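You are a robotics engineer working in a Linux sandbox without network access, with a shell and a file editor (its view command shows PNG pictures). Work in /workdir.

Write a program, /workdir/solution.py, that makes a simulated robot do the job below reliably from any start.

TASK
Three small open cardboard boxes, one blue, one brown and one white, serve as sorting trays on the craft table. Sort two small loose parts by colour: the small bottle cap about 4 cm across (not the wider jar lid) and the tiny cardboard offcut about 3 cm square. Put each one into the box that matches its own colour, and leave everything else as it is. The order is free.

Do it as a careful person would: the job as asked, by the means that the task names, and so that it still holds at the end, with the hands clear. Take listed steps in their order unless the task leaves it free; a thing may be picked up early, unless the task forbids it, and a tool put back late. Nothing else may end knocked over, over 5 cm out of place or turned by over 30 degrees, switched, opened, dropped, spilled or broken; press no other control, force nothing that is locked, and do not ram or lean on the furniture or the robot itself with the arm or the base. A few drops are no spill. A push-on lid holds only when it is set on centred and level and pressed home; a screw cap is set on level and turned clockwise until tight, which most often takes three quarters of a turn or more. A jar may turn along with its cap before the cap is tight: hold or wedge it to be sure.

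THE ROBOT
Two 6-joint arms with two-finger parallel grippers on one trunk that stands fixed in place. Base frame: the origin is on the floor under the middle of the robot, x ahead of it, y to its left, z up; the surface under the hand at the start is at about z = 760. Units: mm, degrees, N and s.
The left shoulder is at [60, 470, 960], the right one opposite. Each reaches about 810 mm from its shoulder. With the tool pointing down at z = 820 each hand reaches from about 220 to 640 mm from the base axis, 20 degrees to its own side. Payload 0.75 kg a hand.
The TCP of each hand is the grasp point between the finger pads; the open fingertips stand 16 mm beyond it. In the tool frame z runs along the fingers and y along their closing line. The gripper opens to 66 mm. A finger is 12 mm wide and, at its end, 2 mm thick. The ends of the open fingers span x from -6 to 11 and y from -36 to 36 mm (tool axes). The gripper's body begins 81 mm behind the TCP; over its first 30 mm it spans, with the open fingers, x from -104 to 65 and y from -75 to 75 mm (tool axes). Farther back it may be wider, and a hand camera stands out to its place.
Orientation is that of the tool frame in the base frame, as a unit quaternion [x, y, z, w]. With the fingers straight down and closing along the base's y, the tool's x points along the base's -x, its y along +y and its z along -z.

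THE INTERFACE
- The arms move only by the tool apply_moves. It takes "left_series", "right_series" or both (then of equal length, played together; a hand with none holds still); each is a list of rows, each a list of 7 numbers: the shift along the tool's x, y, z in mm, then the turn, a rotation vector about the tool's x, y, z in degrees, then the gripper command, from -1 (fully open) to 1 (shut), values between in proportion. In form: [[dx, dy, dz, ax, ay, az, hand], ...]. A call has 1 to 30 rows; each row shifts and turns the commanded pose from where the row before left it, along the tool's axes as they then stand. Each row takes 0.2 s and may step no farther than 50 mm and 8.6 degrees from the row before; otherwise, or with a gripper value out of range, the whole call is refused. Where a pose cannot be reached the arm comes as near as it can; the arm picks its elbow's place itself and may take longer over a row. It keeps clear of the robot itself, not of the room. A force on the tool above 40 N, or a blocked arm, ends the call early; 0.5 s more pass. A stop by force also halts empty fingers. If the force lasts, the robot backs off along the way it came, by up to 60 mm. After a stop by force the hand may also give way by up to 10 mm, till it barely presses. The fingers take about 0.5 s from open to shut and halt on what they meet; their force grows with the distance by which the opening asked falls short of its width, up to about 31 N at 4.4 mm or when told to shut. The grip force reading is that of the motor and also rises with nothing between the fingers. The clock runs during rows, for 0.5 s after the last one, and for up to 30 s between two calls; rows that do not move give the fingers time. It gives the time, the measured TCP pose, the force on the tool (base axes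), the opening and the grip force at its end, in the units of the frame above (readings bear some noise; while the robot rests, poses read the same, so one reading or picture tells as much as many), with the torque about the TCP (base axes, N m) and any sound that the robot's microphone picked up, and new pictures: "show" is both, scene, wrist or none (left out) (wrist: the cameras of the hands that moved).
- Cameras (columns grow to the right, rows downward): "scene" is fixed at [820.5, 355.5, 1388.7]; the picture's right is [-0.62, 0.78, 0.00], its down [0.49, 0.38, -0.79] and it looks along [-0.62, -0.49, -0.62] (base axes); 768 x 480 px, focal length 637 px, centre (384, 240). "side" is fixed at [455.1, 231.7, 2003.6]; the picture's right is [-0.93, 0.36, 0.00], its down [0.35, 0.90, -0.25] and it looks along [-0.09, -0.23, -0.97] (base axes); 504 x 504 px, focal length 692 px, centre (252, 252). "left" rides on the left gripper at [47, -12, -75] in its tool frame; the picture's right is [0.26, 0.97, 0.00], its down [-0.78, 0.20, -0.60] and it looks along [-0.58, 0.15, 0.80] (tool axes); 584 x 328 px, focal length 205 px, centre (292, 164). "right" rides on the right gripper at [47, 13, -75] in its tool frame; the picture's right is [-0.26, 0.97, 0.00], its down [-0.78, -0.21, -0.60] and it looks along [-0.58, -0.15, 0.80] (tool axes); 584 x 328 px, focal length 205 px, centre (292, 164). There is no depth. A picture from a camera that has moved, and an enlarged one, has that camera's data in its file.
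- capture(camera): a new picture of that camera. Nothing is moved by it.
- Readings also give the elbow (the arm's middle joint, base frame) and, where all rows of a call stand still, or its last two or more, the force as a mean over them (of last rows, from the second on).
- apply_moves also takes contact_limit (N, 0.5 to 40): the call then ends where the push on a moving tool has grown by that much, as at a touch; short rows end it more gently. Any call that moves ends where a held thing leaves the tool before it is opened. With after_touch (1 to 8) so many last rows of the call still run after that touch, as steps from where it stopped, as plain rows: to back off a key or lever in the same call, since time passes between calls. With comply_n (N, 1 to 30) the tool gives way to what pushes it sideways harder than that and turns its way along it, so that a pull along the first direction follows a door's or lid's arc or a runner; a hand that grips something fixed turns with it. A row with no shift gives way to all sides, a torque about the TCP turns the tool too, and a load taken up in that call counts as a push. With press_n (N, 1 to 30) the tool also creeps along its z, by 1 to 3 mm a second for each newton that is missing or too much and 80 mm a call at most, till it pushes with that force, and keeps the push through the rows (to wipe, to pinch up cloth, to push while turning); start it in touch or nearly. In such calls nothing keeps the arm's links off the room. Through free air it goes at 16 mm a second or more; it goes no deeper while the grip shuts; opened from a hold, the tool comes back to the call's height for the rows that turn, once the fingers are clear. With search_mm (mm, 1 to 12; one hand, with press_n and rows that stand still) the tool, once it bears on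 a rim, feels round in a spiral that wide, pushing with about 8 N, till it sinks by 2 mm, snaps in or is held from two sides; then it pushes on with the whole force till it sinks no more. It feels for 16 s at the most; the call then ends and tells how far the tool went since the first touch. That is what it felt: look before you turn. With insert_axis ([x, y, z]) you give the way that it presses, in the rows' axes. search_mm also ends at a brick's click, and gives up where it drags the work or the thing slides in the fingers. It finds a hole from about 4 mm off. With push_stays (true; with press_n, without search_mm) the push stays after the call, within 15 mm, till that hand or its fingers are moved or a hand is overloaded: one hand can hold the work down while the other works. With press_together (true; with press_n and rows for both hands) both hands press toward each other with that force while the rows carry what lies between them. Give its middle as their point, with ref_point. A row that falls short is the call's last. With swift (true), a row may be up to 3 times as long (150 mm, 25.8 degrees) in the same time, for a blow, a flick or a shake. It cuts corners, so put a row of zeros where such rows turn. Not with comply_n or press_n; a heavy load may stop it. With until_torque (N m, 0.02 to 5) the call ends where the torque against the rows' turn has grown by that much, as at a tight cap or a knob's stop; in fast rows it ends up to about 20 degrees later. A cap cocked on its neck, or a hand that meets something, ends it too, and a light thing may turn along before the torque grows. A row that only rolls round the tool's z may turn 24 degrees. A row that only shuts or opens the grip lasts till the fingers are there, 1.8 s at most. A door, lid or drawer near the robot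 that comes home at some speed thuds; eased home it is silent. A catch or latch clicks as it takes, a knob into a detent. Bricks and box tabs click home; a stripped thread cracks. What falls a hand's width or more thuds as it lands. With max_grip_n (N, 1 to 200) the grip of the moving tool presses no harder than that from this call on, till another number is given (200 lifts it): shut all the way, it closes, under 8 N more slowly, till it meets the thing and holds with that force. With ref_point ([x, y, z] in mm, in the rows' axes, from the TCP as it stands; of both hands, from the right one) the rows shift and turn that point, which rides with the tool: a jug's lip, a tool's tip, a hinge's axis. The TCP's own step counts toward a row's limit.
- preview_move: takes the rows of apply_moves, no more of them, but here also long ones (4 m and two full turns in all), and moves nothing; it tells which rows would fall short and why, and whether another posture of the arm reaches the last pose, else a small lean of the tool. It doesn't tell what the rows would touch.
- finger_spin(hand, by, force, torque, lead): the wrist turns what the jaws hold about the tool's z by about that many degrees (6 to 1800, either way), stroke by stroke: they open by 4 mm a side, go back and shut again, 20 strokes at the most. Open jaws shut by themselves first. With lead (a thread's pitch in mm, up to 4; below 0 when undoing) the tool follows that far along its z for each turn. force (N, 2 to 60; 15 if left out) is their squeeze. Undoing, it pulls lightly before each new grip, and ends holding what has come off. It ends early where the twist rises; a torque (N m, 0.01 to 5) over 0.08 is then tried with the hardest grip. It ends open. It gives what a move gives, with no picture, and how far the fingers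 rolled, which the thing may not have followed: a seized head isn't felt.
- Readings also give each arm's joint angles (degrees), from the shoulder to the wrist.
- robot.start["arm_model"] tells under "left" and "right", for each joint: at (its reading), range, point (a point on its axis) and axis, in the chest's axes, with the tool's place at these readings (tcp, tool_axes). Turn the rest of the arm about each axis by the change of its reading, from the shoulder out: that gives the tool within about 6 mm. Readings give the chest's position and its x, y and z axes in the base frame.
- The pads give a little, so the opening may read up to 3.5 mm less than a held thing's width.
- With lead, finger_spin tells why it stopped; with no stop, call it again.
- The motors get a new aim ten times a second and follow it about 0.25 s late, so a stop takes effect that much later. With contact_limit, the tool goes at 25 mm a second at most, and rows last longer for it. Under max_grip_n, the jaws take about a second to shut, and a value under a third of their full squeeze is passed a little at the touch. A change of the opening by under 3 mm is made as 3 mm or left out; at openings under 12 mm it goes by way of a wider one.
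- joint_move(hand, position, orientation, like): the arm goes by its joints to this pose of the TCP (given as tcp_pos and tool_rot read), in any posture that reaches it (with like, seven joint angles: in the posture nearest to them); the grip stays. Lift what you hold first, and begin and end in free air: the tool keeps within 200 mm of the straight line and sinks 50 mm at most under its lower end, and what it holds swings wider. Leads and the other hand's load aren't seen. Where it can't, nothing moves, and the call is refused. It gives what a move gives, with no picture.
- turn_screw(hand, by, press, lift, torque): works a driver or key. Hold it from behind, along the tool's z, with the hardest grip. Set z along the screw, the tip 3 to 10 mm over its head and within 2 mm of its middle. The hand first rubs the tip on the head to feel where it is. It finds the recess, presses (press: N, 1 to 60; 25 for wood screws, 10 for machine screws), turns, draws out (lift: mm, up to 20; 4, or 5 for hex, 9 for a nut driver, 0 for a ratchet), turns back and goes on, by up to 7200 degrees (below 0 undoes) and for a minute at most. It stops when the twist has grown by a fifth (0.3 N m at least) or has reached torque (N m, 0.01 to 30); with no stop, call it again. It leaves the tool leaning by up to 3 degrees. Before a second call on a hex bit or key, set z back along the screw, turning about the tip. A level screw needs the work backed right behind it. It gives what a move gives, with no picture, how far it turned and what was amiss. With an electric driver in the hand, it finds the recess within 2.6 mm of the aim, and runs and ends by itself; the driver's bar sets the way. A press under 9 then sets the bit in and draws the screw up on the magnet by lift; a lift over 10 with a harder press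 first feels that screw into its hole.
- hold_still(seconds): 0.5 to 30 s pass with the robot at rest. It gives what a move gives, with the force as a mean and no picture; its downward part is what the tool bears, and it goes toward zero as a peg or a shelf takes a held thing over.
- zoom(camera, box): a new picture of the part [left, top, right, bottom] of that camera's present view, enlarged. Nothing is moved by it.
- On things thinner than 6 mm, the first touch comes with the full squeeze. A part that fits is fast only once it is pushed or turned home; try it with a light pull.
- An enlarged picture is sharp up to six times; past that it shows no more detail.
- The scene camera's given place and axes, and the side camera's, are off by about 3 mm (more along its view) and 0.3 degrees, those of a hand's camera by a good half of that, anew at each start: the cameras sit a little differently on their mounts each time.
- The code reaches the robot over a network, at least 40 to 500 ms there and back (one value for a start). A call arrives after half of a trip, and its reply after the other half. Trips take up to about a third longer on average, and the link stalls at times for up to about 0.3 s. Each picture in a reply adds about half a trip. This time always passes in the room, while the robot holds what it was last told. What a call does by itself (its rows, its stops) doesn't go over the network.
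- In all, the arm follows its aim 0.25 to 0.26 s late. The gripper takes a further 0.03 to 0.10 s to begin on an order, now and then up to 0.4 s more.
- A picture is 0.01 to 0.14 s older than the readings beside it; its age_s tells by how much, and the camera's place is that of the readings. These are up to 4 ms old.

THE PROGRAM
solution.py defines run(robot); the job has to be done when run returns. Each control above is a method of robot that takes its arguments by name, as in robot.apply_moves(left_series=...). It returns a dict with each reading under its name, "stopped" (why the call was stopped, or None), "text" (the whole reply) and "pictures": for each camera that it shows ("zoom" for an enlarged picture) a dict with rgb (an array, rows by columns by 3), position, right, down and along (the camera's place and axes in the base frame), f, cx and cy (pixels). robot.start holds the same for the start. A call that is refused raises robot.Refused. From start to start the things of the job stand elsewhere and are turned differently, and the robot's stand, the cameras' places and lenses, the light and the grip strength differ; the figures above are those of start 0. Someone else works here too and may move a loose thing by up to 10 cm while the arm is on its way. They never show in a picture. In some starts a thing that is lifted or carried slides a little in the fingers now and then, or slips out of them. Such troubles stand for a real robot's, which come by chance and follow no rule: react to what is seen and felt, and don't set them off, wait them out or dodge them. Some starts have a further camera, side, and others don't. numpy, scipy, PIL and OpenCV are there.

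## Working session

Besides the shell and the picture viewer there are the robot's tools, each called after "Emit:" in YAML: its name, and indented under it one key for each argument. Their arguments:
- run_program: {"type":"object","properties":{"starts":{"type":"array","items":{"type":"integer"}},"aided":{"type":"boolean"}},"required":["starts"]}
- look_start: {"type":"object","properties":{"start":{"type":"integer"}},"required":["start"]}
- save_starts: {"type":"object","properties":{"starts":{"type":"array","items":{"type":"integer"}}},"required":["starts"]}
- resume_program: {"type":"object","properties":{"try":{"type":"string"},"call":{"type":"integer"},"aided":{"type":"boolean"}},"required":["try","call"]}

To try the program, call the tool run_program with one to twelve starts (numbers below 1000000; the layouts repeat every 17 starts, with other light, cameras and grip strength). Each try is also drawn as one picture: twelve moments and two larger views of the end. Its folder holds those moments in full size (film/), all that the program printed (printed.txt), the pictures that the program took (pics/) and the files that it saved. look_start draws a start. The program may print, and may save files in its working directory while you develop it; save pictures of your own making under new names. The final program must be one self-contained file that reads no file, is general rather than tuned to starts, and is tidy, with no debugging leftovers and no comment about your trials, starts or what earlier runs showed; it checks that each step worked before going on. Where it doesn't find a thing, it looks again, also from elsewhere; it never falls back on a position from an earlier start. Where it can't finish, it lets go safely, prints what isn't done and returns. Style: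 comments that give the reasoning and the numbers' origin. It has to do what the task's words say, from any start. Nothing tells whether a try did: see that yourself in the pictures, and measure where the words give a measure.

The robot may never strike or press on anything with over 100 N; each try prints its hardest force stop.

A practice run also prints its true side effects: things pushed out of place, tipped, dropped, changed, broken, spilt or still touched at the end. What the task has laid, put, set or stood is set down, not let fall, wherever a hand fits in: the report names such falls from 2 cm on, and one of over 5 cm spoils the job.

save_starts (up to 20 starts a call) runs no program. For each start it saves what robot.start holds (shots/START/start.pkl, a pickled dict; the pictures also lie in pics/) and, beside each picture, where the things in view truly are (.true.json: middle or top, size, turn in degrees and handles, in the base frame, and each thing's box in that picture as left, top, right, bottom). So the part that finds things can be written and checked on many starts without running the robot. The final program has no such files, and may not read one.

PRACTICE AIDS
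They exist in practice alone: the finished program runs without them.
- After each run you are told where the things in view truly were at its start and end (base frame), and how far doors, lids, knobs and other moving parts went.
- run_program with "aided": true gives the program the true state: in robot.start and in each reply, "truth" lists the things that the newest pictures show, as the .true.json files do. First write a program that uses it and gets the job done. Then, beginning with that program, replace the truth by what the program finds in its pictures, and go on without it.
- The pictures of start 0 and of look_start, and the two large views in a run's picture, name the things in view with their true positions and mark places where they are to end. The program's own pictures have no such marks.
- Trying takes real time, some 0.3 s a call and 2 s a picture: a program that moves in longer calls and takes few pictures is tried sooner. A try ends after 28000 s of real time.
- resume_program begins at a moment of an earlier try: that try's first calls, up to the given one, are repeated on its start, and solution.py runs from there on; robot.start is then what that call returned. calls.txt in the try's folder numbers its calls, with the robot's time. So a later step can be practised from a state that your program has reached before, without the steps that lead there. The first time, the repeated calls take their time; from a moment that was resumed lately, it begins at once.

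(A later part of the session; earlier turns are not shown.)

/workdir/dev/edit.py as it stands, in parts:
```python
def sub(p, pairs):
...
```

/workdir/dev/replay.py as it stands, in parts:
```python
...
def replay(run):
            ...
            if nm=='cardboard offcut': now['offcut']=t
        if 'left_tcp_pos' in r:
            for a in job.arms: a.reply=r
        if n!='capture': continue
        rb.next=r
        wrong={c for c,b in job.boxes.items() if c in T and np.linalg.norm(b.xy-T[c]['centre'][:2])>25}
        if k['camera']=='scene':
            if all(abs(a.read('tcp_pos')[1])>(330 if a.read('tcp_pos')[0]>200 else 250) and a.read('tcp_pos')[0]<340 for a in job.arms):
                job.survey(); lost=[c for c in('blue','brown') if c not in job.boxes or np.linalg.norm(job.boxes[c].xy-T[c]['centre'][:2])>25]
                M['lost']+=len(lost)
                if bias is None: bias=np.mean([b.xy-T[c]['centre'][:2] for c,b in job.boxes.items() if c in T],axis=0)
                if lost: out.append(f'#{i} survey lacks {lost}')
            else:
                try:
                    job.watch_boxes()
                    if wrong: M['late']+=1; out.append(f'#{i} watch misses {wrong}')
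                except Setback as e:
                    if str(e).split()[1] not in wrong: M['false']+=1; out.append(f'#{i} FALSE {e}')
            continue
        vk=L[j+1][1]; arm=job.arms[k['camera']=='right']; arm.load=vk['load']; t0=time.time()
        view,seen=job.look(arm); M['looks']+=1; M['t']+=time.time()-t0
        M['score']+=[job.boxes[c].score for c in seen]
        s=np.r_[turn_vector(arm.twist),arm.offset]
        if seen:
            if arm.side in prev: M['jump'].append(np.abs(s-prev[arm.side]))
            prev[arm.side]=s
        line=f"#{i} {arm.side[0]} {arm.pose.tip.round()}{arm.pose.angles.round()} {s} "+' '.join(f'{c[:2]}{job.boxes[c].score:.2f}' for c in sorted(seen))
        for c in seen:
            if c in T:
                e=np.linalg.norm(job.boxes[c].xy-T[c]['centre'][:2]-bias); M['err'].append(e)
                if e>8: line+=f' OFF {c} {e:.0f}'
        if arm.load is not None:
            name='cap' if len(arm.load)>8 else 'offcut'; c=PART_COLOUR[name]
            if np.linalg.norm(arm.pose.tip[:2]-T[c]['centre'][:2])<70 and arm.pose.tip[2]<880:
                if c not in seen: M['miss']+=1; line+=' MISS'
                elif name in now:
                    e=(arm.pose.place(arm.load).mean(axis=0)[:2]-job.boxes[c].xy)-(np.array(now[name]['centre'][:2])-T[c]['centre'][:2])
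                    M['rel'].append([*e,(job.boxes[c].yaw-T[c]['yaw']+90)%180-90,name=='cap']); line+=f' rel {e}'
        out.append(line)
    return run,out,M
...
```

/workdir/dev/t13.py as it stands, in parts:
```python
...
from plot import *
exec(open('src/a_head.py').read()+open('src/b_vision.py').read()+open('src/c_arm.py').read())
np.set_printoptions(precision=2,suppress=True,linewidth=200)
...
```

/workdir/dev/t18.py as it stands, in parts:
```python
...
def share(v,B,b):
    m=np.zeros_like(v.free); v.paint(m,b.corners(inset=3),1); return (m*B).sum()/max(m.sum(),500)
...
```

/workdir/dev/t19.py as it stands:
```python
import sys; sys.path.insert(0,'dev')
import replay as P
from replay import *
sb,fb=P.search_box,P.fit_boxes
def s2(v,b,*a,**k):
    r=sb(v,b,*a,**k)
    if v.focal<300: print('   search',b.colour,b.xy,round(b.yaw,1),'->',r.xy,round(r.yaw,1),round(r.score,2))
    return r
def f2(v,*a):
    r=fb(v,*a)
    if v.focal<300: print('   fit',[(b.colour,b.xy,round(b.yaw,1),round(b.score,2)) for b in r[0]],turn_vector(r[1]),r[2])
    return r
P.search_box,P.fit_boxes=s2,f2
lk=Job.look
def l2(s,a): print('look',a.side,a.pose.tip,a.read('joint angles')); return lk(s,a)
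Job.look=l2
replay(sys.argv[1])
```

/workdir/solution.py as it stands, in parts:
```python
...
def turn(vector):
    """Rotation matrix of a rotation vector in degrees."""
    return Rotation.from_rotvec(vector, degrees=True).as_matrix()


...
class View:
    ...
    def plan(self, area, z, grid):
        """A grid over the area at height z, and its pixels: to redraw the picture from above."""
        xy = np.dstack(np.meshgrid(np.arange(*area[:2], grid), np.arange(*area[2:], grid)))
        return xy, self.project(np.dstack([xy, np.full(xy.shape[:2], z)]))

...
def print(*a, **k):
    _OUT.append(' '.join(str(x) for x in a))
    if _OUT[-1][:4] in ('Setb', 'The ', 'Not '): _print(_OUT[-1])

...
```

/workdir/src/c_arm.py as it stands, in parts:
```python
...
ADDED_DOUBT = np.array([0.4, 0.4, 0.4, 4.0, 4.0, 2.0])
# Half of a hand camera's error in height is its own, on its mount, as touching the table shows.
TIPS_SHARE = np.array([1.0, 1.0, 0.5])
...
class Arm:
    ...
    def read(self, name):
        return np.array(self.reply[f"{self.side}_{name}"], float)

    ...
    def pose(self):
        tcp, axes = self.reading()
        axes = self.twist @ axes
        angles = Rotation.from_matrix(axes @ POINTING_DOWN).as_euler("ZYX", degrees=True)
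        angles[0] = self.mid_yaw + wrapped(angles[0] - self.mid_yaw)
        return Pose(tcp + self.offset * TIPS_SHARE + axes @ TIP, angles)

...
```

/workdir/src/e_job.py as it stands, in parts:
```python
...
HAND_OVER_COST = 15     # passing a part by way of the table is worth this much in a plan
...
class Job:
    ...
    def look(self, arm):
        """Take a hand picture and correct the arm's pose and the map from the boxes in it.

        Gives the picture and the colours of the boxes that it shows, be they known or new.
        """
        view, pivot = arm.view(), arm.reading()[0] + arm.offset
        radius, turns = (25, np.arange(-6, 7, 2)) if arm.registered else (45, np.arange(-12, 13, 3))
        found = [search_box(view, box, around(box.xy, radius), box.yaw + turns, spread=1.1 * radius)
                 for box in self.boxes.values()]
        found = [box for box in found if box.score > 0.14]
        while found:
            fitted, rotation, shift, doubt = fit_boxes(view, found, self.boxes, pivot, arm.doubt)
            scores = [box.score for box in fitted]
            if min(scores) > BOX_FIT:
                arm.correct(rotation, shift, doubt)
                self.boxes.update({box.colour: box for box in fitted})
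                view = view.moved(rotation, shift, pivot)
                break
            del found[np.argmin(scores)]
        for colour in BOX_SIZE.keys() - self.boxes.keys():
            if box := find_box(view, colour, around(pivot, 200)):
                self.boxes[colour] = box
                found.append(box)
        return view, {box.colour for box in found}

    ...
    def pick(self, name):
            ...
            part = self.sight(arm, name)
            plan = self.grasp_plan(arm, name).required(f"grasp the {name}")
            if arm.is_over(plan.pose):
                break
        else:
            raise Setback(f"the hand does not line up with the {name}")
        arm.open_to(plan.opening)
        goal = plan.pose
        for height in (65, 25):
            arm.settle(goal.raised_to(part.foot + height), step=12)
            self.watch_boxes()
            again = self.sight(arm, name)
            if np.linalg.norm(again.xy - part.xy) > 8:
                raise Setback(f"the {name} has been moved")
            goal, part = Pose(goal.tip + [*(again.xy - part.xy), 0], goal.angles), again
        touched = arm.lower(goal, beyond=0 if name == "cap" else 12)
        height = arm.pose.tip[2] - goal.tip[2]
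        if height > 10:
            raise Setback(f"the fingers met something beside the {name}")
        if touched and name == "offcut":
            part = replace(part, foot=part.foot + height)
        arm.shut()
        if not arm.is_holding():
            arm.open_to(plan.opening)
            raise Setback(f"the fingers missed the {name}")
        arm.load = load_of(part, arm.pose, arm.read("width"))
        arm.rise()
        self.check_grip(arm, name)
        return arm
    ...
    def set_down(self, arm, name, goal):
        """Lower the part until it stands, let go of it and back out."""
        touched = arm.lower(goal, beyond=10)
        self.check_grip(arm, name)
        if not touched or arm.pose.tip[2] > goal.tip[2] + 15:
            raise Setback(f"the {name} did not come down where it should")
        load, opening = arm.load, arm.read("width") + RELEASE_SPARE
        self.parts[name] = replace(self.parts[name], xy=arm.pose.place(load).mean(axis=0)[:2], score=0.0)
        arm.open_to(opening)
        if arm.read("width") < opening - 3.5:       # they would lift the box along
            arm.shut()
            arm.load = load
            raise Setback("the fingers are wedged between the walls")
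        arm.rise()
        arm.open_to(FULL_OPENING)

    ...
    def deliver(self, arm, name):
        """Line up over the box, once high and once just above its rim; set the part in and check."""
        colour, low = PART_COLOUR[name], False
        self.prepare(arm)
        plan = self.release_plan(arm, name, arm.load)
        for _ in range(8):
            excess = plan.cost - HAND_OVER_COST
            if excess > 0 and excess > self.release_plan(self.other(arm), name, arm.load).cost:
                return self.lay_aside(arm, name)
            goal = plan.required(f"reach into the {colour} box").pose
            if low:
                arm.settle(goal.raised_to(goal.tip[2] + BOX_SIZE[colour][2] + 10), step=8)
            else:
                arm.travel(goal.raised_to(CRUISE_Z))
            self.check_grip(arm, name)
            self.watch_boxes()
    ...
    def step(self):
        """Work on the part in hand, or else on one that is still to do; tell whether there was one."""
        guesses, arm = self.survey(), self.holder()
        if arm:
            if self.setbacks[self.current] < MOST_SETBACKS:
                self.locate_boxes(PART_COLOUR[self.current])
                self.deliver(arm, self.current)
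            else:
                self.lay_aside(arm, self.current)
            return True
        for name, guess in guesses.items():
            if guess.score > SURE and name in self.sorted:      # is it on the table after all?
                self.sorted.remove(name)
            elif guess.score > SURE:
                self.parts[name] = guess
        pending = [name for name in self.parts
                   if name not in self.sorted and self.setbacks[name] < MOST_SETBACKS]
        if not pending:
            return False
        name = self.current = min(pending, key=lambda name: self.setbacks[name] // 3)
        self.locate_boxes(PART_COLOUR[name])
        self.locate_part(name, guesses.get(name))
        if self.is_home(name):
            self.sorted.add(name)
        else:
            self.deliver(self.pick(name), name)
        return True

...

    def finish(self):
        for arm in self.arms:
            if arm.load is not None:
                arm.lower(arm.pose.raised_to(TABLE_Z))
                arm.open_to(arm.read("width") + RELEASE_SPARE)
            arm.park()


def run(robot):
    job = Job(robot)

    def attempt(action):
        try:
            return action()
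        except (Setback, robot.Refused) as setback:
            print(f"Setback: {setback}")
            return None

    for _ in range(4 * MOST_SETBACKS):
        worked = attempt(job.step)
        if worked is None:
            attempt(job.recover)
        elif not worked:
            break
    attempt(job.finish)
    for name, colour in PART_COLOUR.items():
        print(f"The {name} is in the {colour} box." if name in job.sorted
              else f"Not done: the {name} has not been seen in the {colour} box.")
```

View /workdir/runs/019_start5006/film.png

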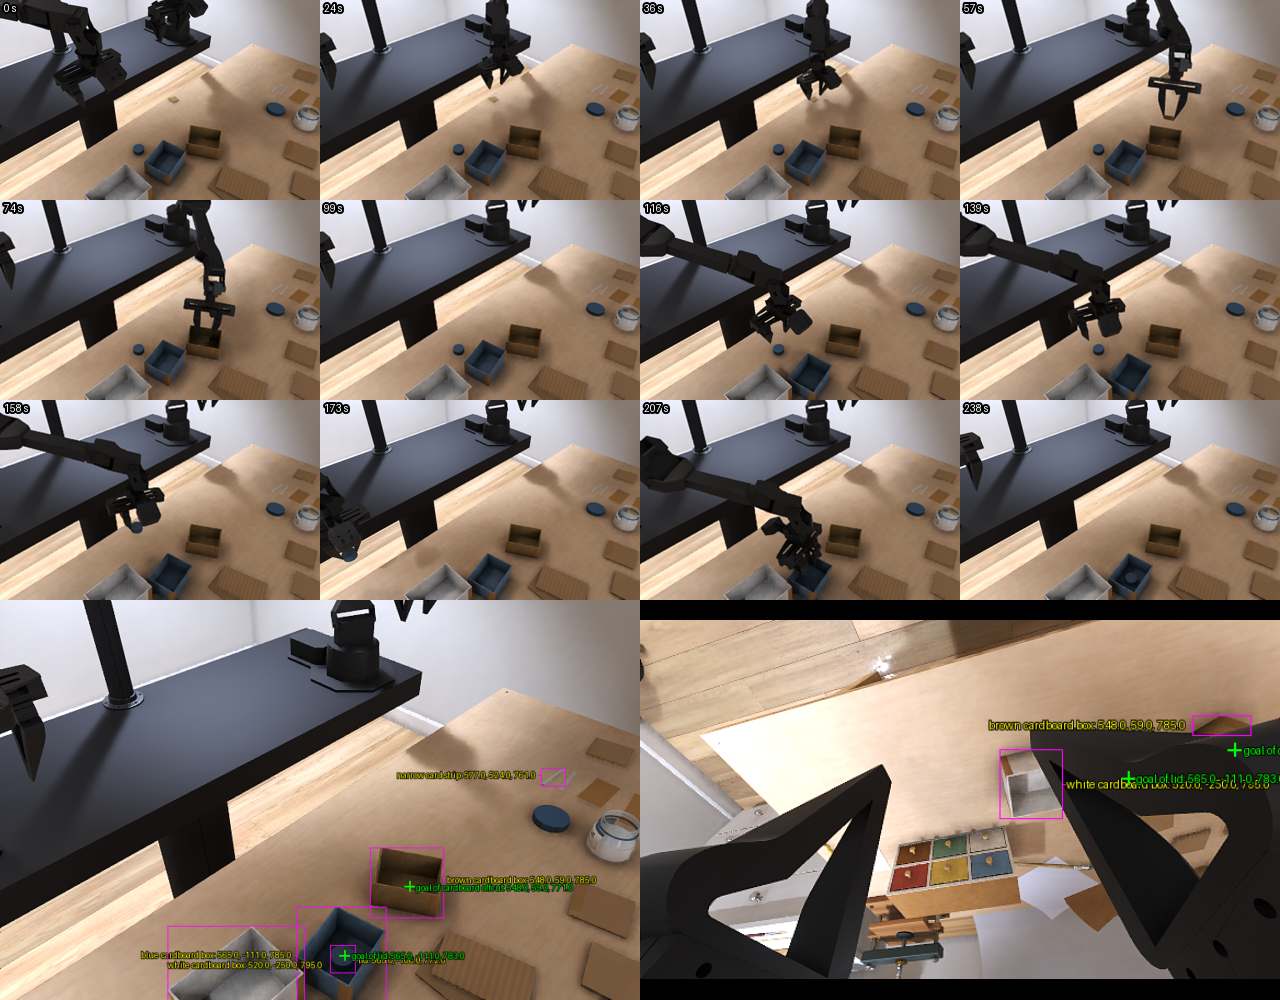

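```bash
cd /workdir; grep -n "LOOK\|Setback\|plan_rel\|SURVEY\|LOWER" runs/019_start5006/dev.txt | tail -32 | cut -c1-220
```

```text
52:plan_release left plan [554.6  40.7 769.3][120.8  24.    0. ] o35 c7.3 0.7s
65:LOWER True [558.   38.9 772.7][120.5  25.4  -0.6] goal [554.6  40.7 769.3][120.8  24.    0. ]
70:LOOK#54 [-0.4  1.9 -1.2] [ 2.7 -2.3 -0.4] sd[0.7 0.8 0.7] ['box/bl [518.3 -88.7] 103.0 s0.94', 'box/br [546.7  53. ] 30.4 s1.00'] 0.7s
75:SURVEY ['box/bl [518.3 -88.7] 103.0 s0.94', 'box/br [546.7  53. ] 30.4 s1.00', 'box/wh [ 516.4 -253.2] 89.7 s0.94', 'cap/bl [ 417.2 -103.5] 0.0 s0.64'] 13.8s
77:LOOK#58 [ 1.5  1.  -1. ] [-7.5  0.3 -0.6] sd[1.6 1.  1.4] ['box/bl [518.8 -88.8] 103.1 s1.00'] 1.2s
80:plan_release left plan None o0 c60.0 0.3s
81:plan_release right plan [512.8 -85.8 768.9][ 13.1 -12.    4. ] o41 c5.5 0.8s
86:LOOK#60 [ 2.3  0.9 -1. ] [-5.7 -3.4 -0.6] sd[1.4 0.8 1.2] ['box/bl [518.3 -88.4] 103.2 s1.00'] 0.7s
91:Setback: the blue box has been moved
97:SURVEY ['box/br [546.7  53. ] 30.4 s1.00', 'box/wh [ 516.4 -253.2] 89.7 s0.94', 'box/bl [ 560.8 -115. ] 102.0 s0.90', 'cap/bl [ 417.2 -103.5] 0.0 s0.65'] 8.9s
100:LOOK#70 [ 2.8  1.4 -0.5] [-9.5 -1.5 -1.1] sd[1.2 1.  1.4] ['box/bl [ 561.  -115.1] 102.0 s0.94'] 0.7s
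103:plan_release left plan None o0 c60.0 0.2s
104:plan_release right plan [ 561.  -115.1  770.9][ 12. -20.   0.] o41 c6.9 0.9s
109:LOOK#72 [ 3.6  1.5 -0.8] [-7.1 -5.4 -1.2] sd[0.8 0.8 1. ] ['box/bl [ 560.  -115.1] 102.0 s0.95', 'box/wh [ 517.  -252.7] 89.7 s0.86'] 0.9s
115:LOOK#76 [ 3.8  1.7 -0.8] [-5.6 -7.2 -1.6] sd[0.7 0.7 1. ] ['box/bl [ 559.8 -114.8] 101.9 s0.94', 'box/wh [ 517.1 -252.7] 89.6 s0.79'] 0.7s
119:LOOK#79 [ 3.7  1.8 -0.8] [-4.  -8.3 -1.6] sd[0.8 0.6 1. ] ['box/bl [ 559.5 -114.5] 101.8 s0.82'] 0.6s
127:LOWER False [ 417.5 -102.3  765.3][-20.   -0.3   0.9] goal [ 415.  -105.8  765. ][-20.   0.   0.]
130:plan_release right plan [ 556.5 -114.5  772.1][ 11.8 -16.    0. ] o40 c5.5 1.3s
133:LOOK#90 [ 3.6  2.1 -1. ] [-4.4 -6.3 -0.4] sd[0.9 0.6 0.9] ['box/bl [ 559.5 -114.8] 101.8 s1.00'] 0.9s
134:plan_release right plan [ 556.5 -114.8  772.1][ 11.8 -16.    0. ] o40 c4.4 0.5s
140:LOOK#96 [ 3.6  2.1 -1. ] [-4.4 -6.3 -0.4] sd[0.9 0.6 0.9] [] 0.9s
141:Setback: the blue box is not under the hand
146:SURVEY ['box/br [546.7  53. ] 30.4 s1.00', 'box/wh [ 517.1 -252.7] 89.6 s0.79', 'box/bl [ 560.9 -115. ] 101.9 s0.90', 'cap/bl [ 198.5 -350.5] 0.0 s0.81'] 8.9s
149:LOOK#102 [ 4.1  2.4 -0.8] [-0.5 -3.3 -1.6] sd[0.7 0.7 0.8] ['box/bl [ 560.8 -115.1] 101.5 s1.00', 'box/wh [ 516.9 -252.8] 90.0 s0.74'] 1.0s
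150:plan_release right plan [ 560.8 -115.1  770.7][191.5  12.    0. ] o40 c6.6 0.9s
153:LOOK#105 [ 3.8  2.3 -1. ] [-4.3 -8.  -1.6] sd[0.5 0.6 0.6] ['box/bl [ 561.6 -115.2] 101.4 s1.00', 'box/wh [ 517.2 -253. ] 89.9 s0.62', 'box/br [546.5  55.7] 30.4 s1.00'] 1.9s
154:plan_release right plan [ 558.6 -115.2  770.7][191.4  12.    0. ] o40 c6.6 0.9s
158:LOOK#109 [ 3.8  2.3 -1.1] [-3.9 -8.4 -1.2] sd[0.5 0.6 0.6] ['box/bl [ 561.8 -115.3] 101.5 s1.00', 'box/br [546.1  55.9] 30.4 s1.00'] 1.2s
159:plan_release right plan [ 558.8 -115.3  770.7][191.5  12.    0. ] o40 c6.5 1.1s
175:LOWER True [ 562.7 -112.4  773.5][191.2  13.4  -0.6] goal [ 558.8 -115.3  770.7][191.5  12.    0. ]
180:LOOK#130 [ 3.6  2.3 -1.2] [-5.2 -8.6 -0.9] sd[0.5 0.6 0.6] ['box/bl [ 562.3 -114.7] 101.5 s1.00', 'box/br [545.9  55.4] 30.3 s0.97'] 0.9s
185:SURVEY ['box/br [545.9  55.4] 30.3 s0.97', 'box/wh [ 517.2 -253. ] 89.9 s0.62', 'box/bl [ 562.3 -114.7] 101.5 s1.00', 'cap/bl [647.2 380. ] 0.0 s0.29'] 8.4s
```

```bash
cd /workdir && python3 dev/ov.py runs/019_start5006 pics/ov.png 90 96; python3 - <<'E'
import re
s=open('dev/replay.py').read()
s=s.replace("lost=[c for c in('blue','brown') if c not in job.boxes or np.linalg.norm(job.boxes[c].xy-T[c]['centre'][:2])>25]","lost=[c for c in('blue','brown') if c not in job.boxes or c in T and np.linalg.norm(job.boxes[c].xy-T[c]['centre'][:2])>25]")
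s=s.replace("if bias is None: bias=np.mean([b.xy-T[c]['centre'][:2] for c,b in job.boxes.items() if c in T],axis=0)","if bias is None and T: bias=np.mean([b.xy-T[c]['centre'][:2] for c,b in job.boxes.items() if c in T],axis=0)")
s=s.replace("if np.linalg.norm(arm.pose.tip[:2]-T[c]['centre'][:2])<70 and arm.pose.tip[2]<880:","if (c in T or c in job.boxes) and np.linalg.norm(arm.pose.tip[:2]-(T[c]['centre'][:2] if c in T else job.boxes[c].xy))<70 and arm.pose.tip[2]<880:")
s=s.replace("if str(e).split()[1] not in wrong:","if T and str(e).split()[1] not in wrong:")
open('dev/replay.py','w').write(s)
E
python3 dev/t19.py runs/019_start5006 | grep -A6 "look right \[ 5[0-9][0-9]" | head -40 | cut -c1-200
```

```text
look right [ 532.8 -120.3  864.6] [ 40.8  44.9   0.   56.4 -12.6  65.8  31.6]
   search brown [546.7  53. ] 30.4 -> [544.2  55.5] 30.4 0.15
   search white [ 517.3 -253. ] 89.6 -> [ 514.8 -253. ] 89.6 0.12
   search blue [ 559.8 -114.9] 101.8 -> [ 559.8 -114.9] 103.8 0.27
   fit [('brown', array([545.6,  54.4]), np.float64(30.3), np.float64(0.55)), ('blue', array([ 560.7, -116.1]), np.float64(101.8), np.float64(1.0))] [-0.5  0.2 -0.6] [0.5 1.4 0.7]
   fit [('blue', array([ 559.8, -115.1]), np.float64(101.9), np.float64(1.0))] [-0.1  0.3 -0.2] [-0.4  1.8  1. ]
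look right [ 538.1 -119.   829.9] [ 40.4  48.3   0.   56.7 -12.9  62.3  31.7]
   search brown [546.7  53. ] 30.4 -> [549.2  50.5] 24.4 0.06
   search white [ 517.3 -253. ] 89.6 -> [ 514.8 -250.5] 93.6 0.05
   search blue [ 559.8 -115.1] 101.9 -> [ 559.8 -115.1] 101.9 0.14
look right [ 502.1 -253.2  939.7] [28.1 30.6  0.  65.6 -4.1 83.9 27.2]
   search brown [546.7  53. ] 30.4 -> [544.2  45.5] 28.4 0.12
   search white [ 517.3 -253. ] 89.6 -> [ 514.8 -258. ] 87.6 0.46
   search blue [ 559.8 -115.1] 101.9 -> [ 559.8 -117.6] 101.9 0.43
   fit [('white', array([ 516.4, -253.3]), np.float64(90.0), np.float64(0.79)), ('blue', array([ 560.1, -115.5]), np.float64(101.5), np.float64(0.94))] [0.3 0.1 0.2] [ 2.5  3.2 -0.7]
look right [ 540.2 -119.1  858.8] [  40.    48.1    0.    50.9  -10.5   72.  -150. ]
   search brown [546.7  53. ] 30.4 -> [549.2  63. ] 30.4 0.52
   search white [ 516.4 -253.3] 90.0 -> [ 521.4 -248.3] 90.0 0.15
   search blue [ 560.1 -115.5] 101.5 -> [ 557.6 -110.5] 95.5 0.41
   fit [('brown', array([546.2,  55.4]), np.float64(30.4), np.float64(1.0)), ('white', array([ 516.8, -253.4]), np.float64(89.9), np.float64(0.62)), ('blue', array([ 560.9, -115.6]), np.float64(101.5)
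look right [ 546.  -117.   830.1] [  39.8   51.9    0.    49.4  -10.3   68.7 -150.2]
   search brown [546.2  55.4] 30.4 -> [546.2  57.9] 32.4 0.3
   search white [ 516.8 -253.4] 89.9 -> [ 514.3 -245.9] 83.9 0.06
   search blue [ 560.9 -115.6] 101.5 -> [ 555.9 -113.1] 95.5 0.35
   fit [('brown', array([545.8,  55.5]), np.float64(30.4), np.float64(1.0)), ('blue', array([ 561.3, -115.6]), np.float64(101.5), np.float64(1.0))] [-0.  -0.  -0.1] [ 0.2 -0.5  0.1]
look right [ 537.9 -119.   863.9] [  40.3   47.3    0.    51.7  -10.6   70.4 -150.4]
   search brown [545.8  55.5] 30.4 -> [545.8  55.5] 30.4 0.68
   search white [ 516.8 -253.4] 89.9 -> [ 516.8 -253.4] 89.9 0.12
   search blue [ 561.3 -115.6] 101.5 -> [ 561.3 -115.6] 103.5 0.61
   fit [('brown', array([545.5,  55. ]), np.float64(30.3), np.float64(0.97)), ('blue', array([ 561.8, -115. ]), np.float64(101.5), np.float64(1.0))] [-0.1  0.1 -0.1] [-1.3 -0.1  0.3]
```

View /workdir/pics/ov.png

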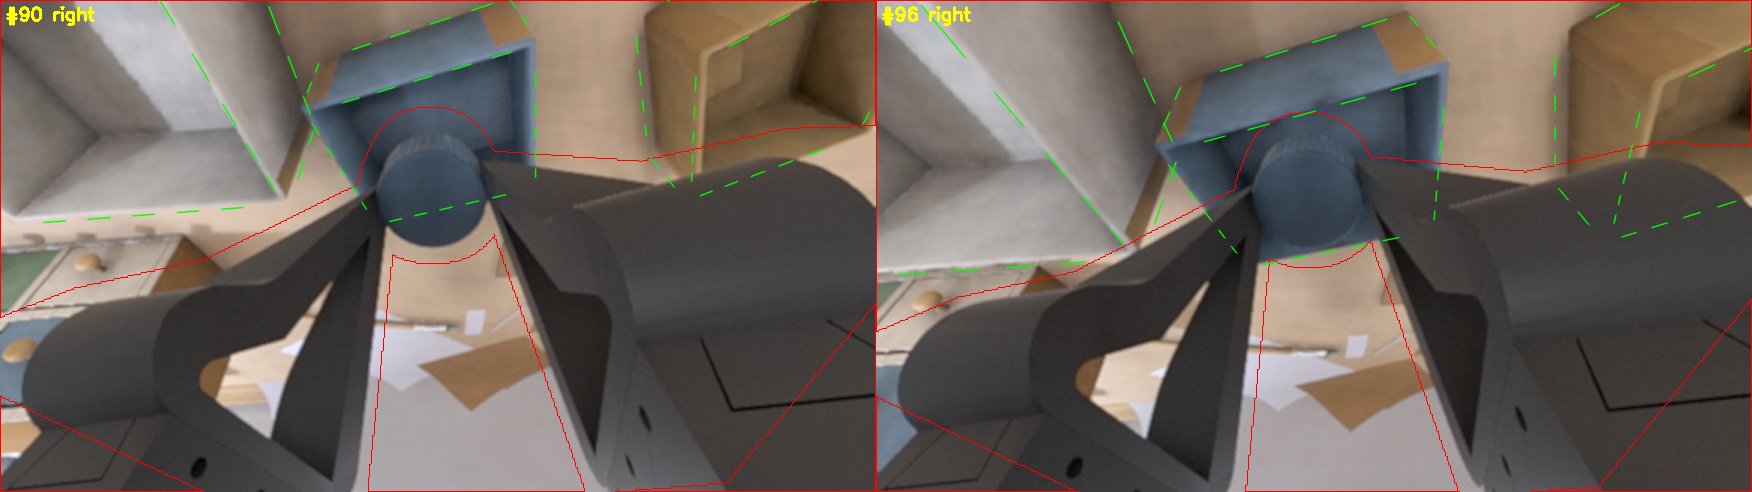

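Emit:
run_program:
  starts: [5007,5008,5009,5010,5011,5012,5013,5014]
  aided: false

```text
start 5007: the program ran to its end; ended at 195 s after 101 calls; force stops 0; side effects: none; picture: runs/020_start5007/film.png
truly, at the start (base frame, mm): lid middle [370.0, -150.0, 768.0], turned -90.0 degrees; blue cardboard box middle [502.0, -97.0, 785.0], turned 163.0 degrees; cardboard offcut middle [415.0, 129.0, 762.0], turned 6.0 degrees; brown cardboard box middle [433.0, 54.0, 785.0], turned -102.0 degrees; white cardboard box middle [470.0, -300.0, 795.0], turned -90.0 degrees; smooth cardboard piece middle [654.0, -59.0, 762.0], turned 179.0 degrees; ribbed cardboard piece middle [662.0, -33.0, 766.0], turned -165.0 degrees; lid middle [585.0, 335.0, 767.0], turned -90.0 degrees
truly, at the end (base frame, mm): lid middle [500.0, -93.0, 772.0], turned -16.0 degrees; blue cardboard box middle [503.0, -96.0, 785.0], turned 163.0 degrees; cardboard offcut middle [426.0, 51.0, 766.0], turned -100.0 degrees; brown cardboard box middle [433.0, 57.0, 785.0], turned -101.0 degrees; white cardboard box middle [470.0, -300.0, 795.0], turned -90.0 degrees; lid middle [585.0, 335.0, 767.0], turned -90.0 degrees; blue cardboard drawer middle [657.0, -426.0, 852.0], slid to 0.0 (shut 0.0, open 82.0); yellow cardboard drawer middle [657.0, -515.0, 852.0], slid to 0.0 (shut 0.0, open 82.0)
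truly, parts that move: yellow cardboard drawer slides from 0 (shut) to 82 (open) mm: 0 at the start, 0 to 0 on the way, 0 at the end; blue cardboard drawer slides from 0 (shut) to 82 (open) mm: 0 at the start, 0 to 0 on the way, 0 at the end; white cardboard drawer slides from 0 (shut) to 82 (open) mm: 0 at the start, 0 to 0 on the way, 0 at the end
The offcut is in the brown box.
The cap is in the blue box.

start 5008: the program ran to its end; ended at 180 s after 104 calls; force stops 0; side effects: none; picture: runs/020_start5008/film.png
truly, at the start (base frame, mm): lid middle [320.0, -100.0, 768.0], turned -90.0 degrees; blue cardboard box middle [469.0, -85.0, 785.0], turned 72.0 degrees; cardboard offcut middle [290.0, 115.0, 762.0], turned 94.0 degrees; brown cardboard box middle [412.0, 53.0, 785.0], turned -117.0 degrees; white cardboard box middle [420.0, -250.0, 795.0], turned -90.0 degrees; lid middle [535.0, 385.0, 767.0], turned -90.0 degrees; ribbed cardboard piece middle [612.0, 17.0, 766.0], turned -165.0 degrees; smooth cardboard piece middle [604.0, -9.0, 762.0], turned 179.0 degrees; glue jar middle [640.0, 385.0, 794.0], turned -90.0 degrees; taped cardboard square middle [684.0, 244.0, 762.0], turned -167.0 degrees; narrow card strip middle [477.0, 524.0, 761.0], turned -94.0 degrees; blue cardboard drawer middle [607.0, -376.0, 852.0], slid to 0.0 (shut 0.0, open 82.0); double cardboard panel middle [746.0, 138.0, 763.0], turned -171.0 degrees
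truly, at the end (base frame, mm): lid middle [461.0, -82.0, 772.0], turned -116.0 degrees; blue cardboard box middle [469.0, -85.0, 785.0], turned 72.0 degrees; cardboard offcut middle [409.0, 57.0, 766.0], turned 64.0 degrees; brown cardboard box middle [415.0, 51.0, 785.0], turned -118.0 degrees; white cardboard box middle [420.0, -250.0, 795.0], turned -90.0 degrees; blue cardboard drawer middle [607.0, -376.0, 852.0], slid to 0.0 (shut 0.0, open 82.0); yellow cardboard drawer middle [607.0, -465.0, 852.0], slid to 0.0 (shut 0.0, open 82.0); lid middle [535.0, 385.0, 767.0], turned -90.0 degrees; cardboard drawer organiser middle [615.0, -465.0, 829.0], turned -90.0 degrees; red cardboard drawer middle [607.0, -555.0, 852.0], slid to 0.0 (shut 0.0, open 82.0); white cardboard drawer middle [607.0, -376.0, 787.0], slid to 0.0 (shut 0.0, open 82.0); green cardboard drawer middle [607.0, -465.0, 787.0], slid to 0.0 (shut 0.0, open 82.0); glue jar middle [640.0, 385.0, 794.0], turned -90.0 degrees; brown cardboard drawer middle [607.0, -555.0, 787.0], slid to 0.0 (shut 0.0, open 82.0)
truly, parts that move: blue cardboard drawer slides from 0 (shut) to 82 (open) mm: 0 at the start, 0 to 0 on the way, 0 at the end; yellow cardboard drawer slides from 0 (shut) to 82 (open) mm: 0 at the start, 0 to 0 on the way, 0 at the end; white cardboard drawer slides from 0 (shut) to 82 (open) mm: 0 at the start, 0 to 0 on the way, 0 at the end; red cardboard drawer slides from 0 (shut) to 82 (open) mm: 0 at the start, 0 to 0 on the way, 0 at the end; green cardboard drawer slides from 0 (shut) to 82 (open) mm: 0 at the start, 0 to 0 on the way, 0 at the end; brown cardboard drawer slides from 0 (shut) to 82 (open) mm: 0 at the start, 0 to 0 on the way, 0 at the end
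The offcut is in the brown box.
The cap is in the blue box.

start 5009: the program ran to its end; ended at 216 s after 109 calls; force stops 0; side effects: none; picture: runs/020_start5009/film.png
truly, at the start (base frame, mm): lid middle [420.0, -100.0, 768.0], turned -90.0 degrees; blue cardboard box middle [525.0, -72.0, 785.0], turned 130.0 degrees; cardboard offcut middle [365.0, 65.0, 762.0], turned -8.0 degrees; brown cardboard box middle [495.0, 71.0, 785.0], turned 165.0 degrees; lid middle [635.0, 385.0, 767.0], turned -90.0 degrees; white cardboard box middle [520.0, -250.0, 795.0], turned -90.0 degrees
truly, at the end (base frame, mm): lid middle [525.0, -70.0, 772.0], turned -51.0 degrees; blue cardboard box middle [523.0, -74.0, 785.0], turned 131.0 degrees; cardboard offcut middle [501.0, 60.0, 766.0], turned 83.0 degrees; brown cardboard box middle [492.0, 72.0, 785.0], turned 165.0 degrees; white cardboard box middle [520.0, -250.0, 795.0], turned -90.0 degrees
truly, parts that move: blue cardboard drawer slides from 0 (shut) to 82 (open) mm: 0 at the start, 0 to 0 on the way, 0 at the end; white cardboard drawer slides from 0 (shut) to 82 (open) mm: 0 at the start, 0 to 0 on the way, 0 at the end; yellow cardboard drawer slides from 0 (shut) to 82 (open) mm: 0 at the start, 0 to 0 on the way, 0 at the end
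The offcut is in the brown box.
The cap is in the blue box.

start 5010: the program ran to its end; ended at 174 s after 100 calls; force stops 0; side effects: none; picture: runs/020_start5010/film.png
truly, at the start (base frame, mm): lid middle [370.0, -100.0, 768.0], turned -90.0 degrees; blue cardboard box middle [472.0, -108.0, 785.0], turned -1.0 degrees; cardboard offcut middle [407.0, 24.0, 762.0], turned -55.0 degrees; brown cardboard box middle [377.0, 122.0, 785.0], turned 136.0 degrees; white cardboard box middle [470.0, -250.0, 795.0], turned -90.0 degrees; blue cardboard drawer middle [657.0, -376.0, 852.0], slid to 0.0 (shut 0.0, open 82.0); white cardboard drawer middle [657.0, -376.0, 787.0], slid to 0.0 (shut 0.0, open 82.0); smooth cardboard piece middle [654.0, -9.0, 762.0], turned 179.0 degrees
truly, at the end (base frame, mm): lid middle [471.0, -107.0, 772.0], turned -171.0 degrees; blue cardboard box middle [473.0, -107.0, 785.0], turned -1.0 degrees; cardboard offcut middle [381.0, 125.0, 766.0], turned 45.0 degrees; brown cardboard box middle [374.0, 125.0, 785.0], turned 136.0 degrees; white cardboard box middle [470.0, -250.0, 795.0], turned -90.0 degrees; narrow card strip middle [527.0, 524.0, 761.0], turned -94.0 degrees; lid middle [585.0, 385.0, 767.0], turned -90.0 degrees; blue cardboard drawer middle [657.0, -376.0, 852.0], slid to 0.0 (shut 0.0, open 82.0); yellow cardboard drawer middle [657.0, -465.0, 852.0], slid to 0.0 (shut 0.0, open 82.0); narrow card strip middle [555.0, 530.0, 761.0], turned -87.0 degrees
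truly, parts that move: blue cardboard drawer slides from 0 (shut) to 82 (open) mm: 0 at the start, 0 to 0 on the way, 0 at the end; white cardboard drawer slides from 0 (shut) to 82 (open) mm: 0 at the start, 0 to 0 on the way, 0 at the end; yellow cardboard drawer slides from 0 (shut) to 82 (open) mm: 0 at the start, 0 to 0 on the way, 0 at the end; green cardboard drawer slides from 0 (shut) to 82 (open) mm: 0 at the start, 0 to 0 on the way, 0 at the end
The offcut is in the brown box.
The cap is in the blue box.

start 5011: the program ran to its end; ended at 205 s after 105 calls; force stops 0; side effects: none; picture: runs/020_start5011/film.png
truly, at the start (base frame, mm): lid middle [370.0, -150.0, 768.0], turned -90.0 degrees; blue cardboard box middle [436.0, -27.0, 785.0], turned 71.0 degrees; cardboard offcut middle [305.0, -45.0, 762.0], turned -23.0 degrees; brown cardboard box middle [415.0, 126.0, 785.0], turned 137.0 degrees; white cardboard box middle [470.0, -300.0, 795.0], turned -90.0 degrees; smooth cardboard piece middle [654.0, -59.0, 762.0], turned 179.0 degrees; ribbed cardboard piece middle [662.0, -33.0, 766.0], turned -165.0 degrees; lid middle [585.0, 335.0, 767.0], turned -90.0 degrees
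truly, at the end (base frame, mm): lid middle [437.0, -15.0, 772.0], turned -118.0 degrees; blue cardboard box middle [438.0, -25.0, 785.0], turned 71.0 degrees; cardboard offcut middle [403.0, 119.0, 766.0], turned 54.0 degrees; brown cardboard box middle [417.0, 123.0, 785.0], turned 137.0 degrees; white cardboard box middle [470.0, -300.0, 795.0], turned -90.0 degrees; narrow card strip middle [527.0, 474.0, 761.0], turned -94.0 degrees; narrow card strip middle [555.0, 480.0, 761.0], turned -87.0 degrees; blue cardboard drawer middle [657.0, -426.0, 852.0], slid to 0.0 (shut 0.0, open 82.0); lid middle [585.0, 335.0, 767.0], turned -90.0 degrees; yellow cardboard drawer middle [657.0, -515.0, 852.0], slid to 0.0 (shut 0.0, open 82.0)
truly, parts that move: blue cardboard drawer slides from 0 (shut) to 82 (open) mm: 0 at the start, 0 to 0 on the way, 0 at the end; yellow cardboard drawer slides from 0 (shut) to 82 (open) mm: 0 at the start, 0 to 0 on the way, 0 at the end; white cardboard drawer slides from 0 (shut) to 82 (open) mm: 0 at the start, 0 to 0 on the way, 0 at the end
The offcut is in the brown box.
The cap is in the blue box.

start 5012: the program ran to its end; ended at 174 s after 107 calls; force stops 0; side effects: none; picture: runs/020_start5012/film.png
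truly, at the start (base frame, mm): lid middle [420.0, -100.0, 768.0], turned -90.0 degrees; blue cardboard box middle [520.0, -37.0, 785.0], turned 14.0 degrees; cardboard offcut middle [373.0, 104.0, 762.0], turned -117.0 degrees; brown cardboard box middle [458.0, 96.0, 785.0], turned -13.0 degrees; white cardboard box middle [520.0, -250.0, 795.0], turned -90.0 degrees; lid middle [635.0, 385.0, 767.0], turned -90.0 degrees
truly, at the end (base frame, mm): lid middle [533.0, -26.0, 772.0], turned 14.0 degrees; blue cardboard box middle [521.0, -36.0, 785.0], turned 14.0 degrees; cardboard offcut middle [462.0, 86.0, 766.0], turned -10.0 degrees; brown cardboard box middle [459.0, 95.0, 785.0], turned -13.0 degrees; white cardboard box middle [520.0, -250.0, 795.0], turned -90.0 degrees; narrow card strip middle [577.0, 524.0, 761.0], turned -94.0 degrees; lid middle [635.0, 385.0, 767.0], turned -90.0 degrees
truly, parts that move: blue cardboard drawer slides from 0 (shut) to 82 (open) mm: 0 at the start, 0 to 0 on the way, 0 at the end; white cardboard drawer slides from 0 (shut) to 82 (open) mm: 0 at the start, 0 to 0 on the way, 0 at the end; yellow cardboard drawer slides from 0 (shut) to 82 (open) mm: 0 at the start, 0 to 0 on the way, 0 at the end
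The offcut is in the brown box.
The cap is in the blue box.

start 5013: the program ran to its end; ended at 162 s after 103 calls; force stops 0; side effects: none; picture: runs/020_start5013/film.png
truly, at the start (base frame, mm): lid middle [320.0, -100.0, 768.0], turned -90.0 degrees; blue cardboard box middle [484.0, -71.0, 785.0], turned -88.0 degrees; cardboard offcut middle [395.0, 10.0, 762.0], turned 91.0 degrees; brown cardboard box middle [461.0, 150.0, 785.0], turned -67.0 degrees; white cardboard box middle [420.0, -250.0, 795.0], turned -90.0 degrees; smooth cardboard piece middle [604.0, -9.0, 762.0], turned 179.0 degrees; ribbed cardboard piece middle [612.0, 17.0, 766.0], turned -165.0 degrees; blue cardboard drawer middle [607.0, -376.0, 852.0], slid to 0.0 (shut 0.0, open 82.0)
truly, at the end (base frame, mm): lid middle [480.0, -72.0, 772.0], turned -88.0 degrees; blue cardboard box middle [485.0, -70.0, 785.0], turned -88.0 degrees; cardboard offcut middle [462.0, 149.0, 766.0], turned 114.0 degrees; brown cardboard box middle [463.0, 149.0, 785.0], turned -67.0 degrees; white cardboard box middle [420.0, -250.0, 795.0], turned -90.0 degrees; blue cardboard drawer middle [607.0, -376.0, 852.0], slid to 0.0 (shut 0.0, open 82.0); lid middle [535.0, 385.0, 767.0], turned -90.0 degrees; yellow cardboard drawer middle [607.0, -465.0, 852.0], slid to 0.0 (shut 0.0, open 82.0); narrow card strip middle [505.0, 530.0, 761.0], turned -87.0 degrees; cardboard drawer organiser middle [615.0, -465.0, 829.0], turned -90.0 degrees; white cardboard drawer middle [607.0, -376.0, 787.0], slid to 0.0 (shut 0.0, open 82.0); red cardboard drawer middle [607.0, -555.0, 852.0], slid to 0.0 (shut 0.0, open 82.0); green cardboard drawer middle [607.0, -465.0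, 787.0], slid to 0.0 (shut 0.0, open 82.0); gummed tape strip middle [565.0, 535.0, 761.0], its own corners [[543.0, 581.0, 763.0], [539.0, 491.0, 763.0], [587.0, 489.0, 763.0], [591.0, 579.0, 763.0]], 100% lying open; glue jar middle [640.0, 385.0, 794.0], turned -90.0 degrees
truly, parts that move: blue cardboard drawer slides from 0 (shut) to 82 (open) mm: 0 at the start, 0 to 0 on the way, 0 at the end; yellow cardboard drawer slides from 0 (shut) to 82 (open) mm: 0 at the start, 0 to 0 on the way, 0 at the end; white cardboard drawer slides from 0 (shut) to 82 (open) mm: 0 at the start, 0 to 0 on the way, 0 at the end; red cardboard drawer slides from 0 (shut) to 82 (open) mm: 0 at the start, 0 to 0 on the way, 0 at the end; green cardboard drawer slides from 0 (shut) to 82 (open) mm: 0 at the start, 0 to 0 on the way, 0 at the end
The offcut is in the brown box.
The cap is in the blue box.

start 5014: the program ran to its end; ended at 160 s after 99 calls; force stops 0; side effects: none; picture: runs/020_start5014/film.png
truly, at the start (base frame, mm): lid middle [370.0, -150.0, 768.0], turned -90.0 degrees; blue cardboard box middle [415.0, -48.0, 785.0], turned -37.0 degrees; cardboard offcut middle [282.0, 92.0, 762.0], turned -133.0 degrees; brown cardboard box middle [464.0, 124.0, 785.0], turned 107.0 degrees; white cardboard box middle [470.0, -300.0, 795.0], turned -90.0 degrees; smooth cardboard piece middle [654.0, -59.0, 762.0], turned 179.0 degrees; ribbed cardboard piece middle [662.0, -33.0, 766.0], turned -165.0 degrees; lid middle [585.0, 335.0, 767.0], turned -90.0 degrees
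truly, at the end (base frame, mm): lid middle [414.0, -46.0, 772.0], turned -35.0 degrees; blue cardboard box middle [415.0, -48.0, 785.0], turned -37.0 degrees; cardboard offcut middle [472.0, 123.0, 766.0], turned -153.0 degrees; brown cardboard box middle [464.0, 125.0, 785.0], turned 107.0 degrees; white cardboard box middle [470.0, -300.0, 795.0], turned -90.0 degrees; narrow card strip middle [527.0, 474.0, 761.0], turned -94.0 degrees; lid middle [585.0, 335.0, 767.0], turned -90.0 degrees; narrow card strip middle [555.0, 480.0, 761.0], turned -87.0 degrees; blue cardboard drawer middle [657.0, -426.0, 852.0], slid to 0.0 (shut 0.0, open 82.0); yellow cardboard drawer middle [657.0, -515.0, 852.0], slid to 0.0 (shut 0.0, open 82.0)
truly, parts that move: blue cardboard drawer slides from 0 (shut) to 82 (open) mm: 0 at the start, 0 to 0 on the way, 0 at the end; yellow cardboard drawer slides from 0 (shut) to 82 (open) mm: 0 at the start, 0 to 0 on the way, 0 at the end; white cardboard drawer slides from 0 (shut) to 82 (open) mm: 0 at the start, 0 to 0 on the way, 0 at the end
The offcut is in the brown box.
The cap is in the blue box.
```

```bash
cd /workdir && python3 - <<'E'
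import sys; sys.path.insert(0,'dev')
from edit import sub
sub('src/c_arm.py',[
("# Half of a hand camera's error in height is its own, on its mount, as touching the table shows.",
 "# About half of a hand camera's error in height is that of its mount, which the tips don't share."),
])
sub('src/e_job.py',[
("""        Gives the picture and the colours of the boxes that it shows, be they known or new.
""","""        Gives the picture and the colours of the boxes that it shows, be they known or new.  The
        search spans what the hand may be off by; a box half behind the fingers scores about 0.2.
"""),
("""        for height in (65, 25):
""","""        for height in (65, 25):         # about level with the rims, then just over the cap
"""),
("""        if height > 10:
""","""        if height > 10:                 # more than the readings' error in height
"""),
("""        if touched and name == "offcut":
""","""        if touched and name == "offcut":        # the touch tells where the surface is
"""),
("""        if not touched or arm.pose.tip[2] > goal.tip[2] + 15:
""","""        if not touched or arm.pose.tip[2] > goal.tip[2] + 15:       # in the air, or on a rim
"""),
("""            excess = plan.cost - HAND_OVER_COST
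""","""            excess = plan.cost - HAND_OVER_COST     # would the other hand do much better?
"""),
("""        name = self.current = min(pending,""","""        # After every three setbacks the other part gets its turn.
        name = self.current = min(pending,"""),
("""    def finish(self):
""","""    def finish(self):
        \"\"\"Set down whatever is still held, and take both hands away.\"\"\"
"""),
("""def run(robot):
    job = Job(robot)
""","""def run(robot):
    \"\"\"Take steps until both parts are sorted or given up, then say how things stand.\"\"\"
    job = Job(robot)
"""),
])
E
awk 'length>110' src/*.py; ./build.sh; grep -n -i "truth\|open(\|pickle\|debug\|trial\|start [0-9]\|\.start\b" solution.py; python3 -m pyflakes solution.py 2>&1 | head; python3 - <<'E'
import ast,re
src=open('/workdir/solution.py').read(); t=ast.parse(src)
names=[n.name for n in ast.walk(t) if isinstance(n,(ast.FunctionDef,ast.ClassDef))]+[x.id for n in t.body if isinstance(n,ast.Assign) for tg in n.targets for x in ast.walk(tg) if isinstance(x,ast.Name)]+[a.asname or a.name for n in t.body if isinstance(n,(ast.Import,ast.ImportFrom)) for a in n.names]
print('unused:',[n for n in names if len(re.findall(r'\b'+n+r'\b',src))<2])
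E
cp solution.py /workdir/dev/final_a.py
```

```text
1244 solution.py
470:UPPER_ARM, FOREARM, WRIST_TO_TCP = 306.0, 300.0, 200.0      # from robot.start["arm_model"]
536:        self.reply = robot.start
699:        eye = np.array(self.robot.start["pictures"]["scene"]["position"])
python3.13: No module named pyflakes
unused: ['run']
```

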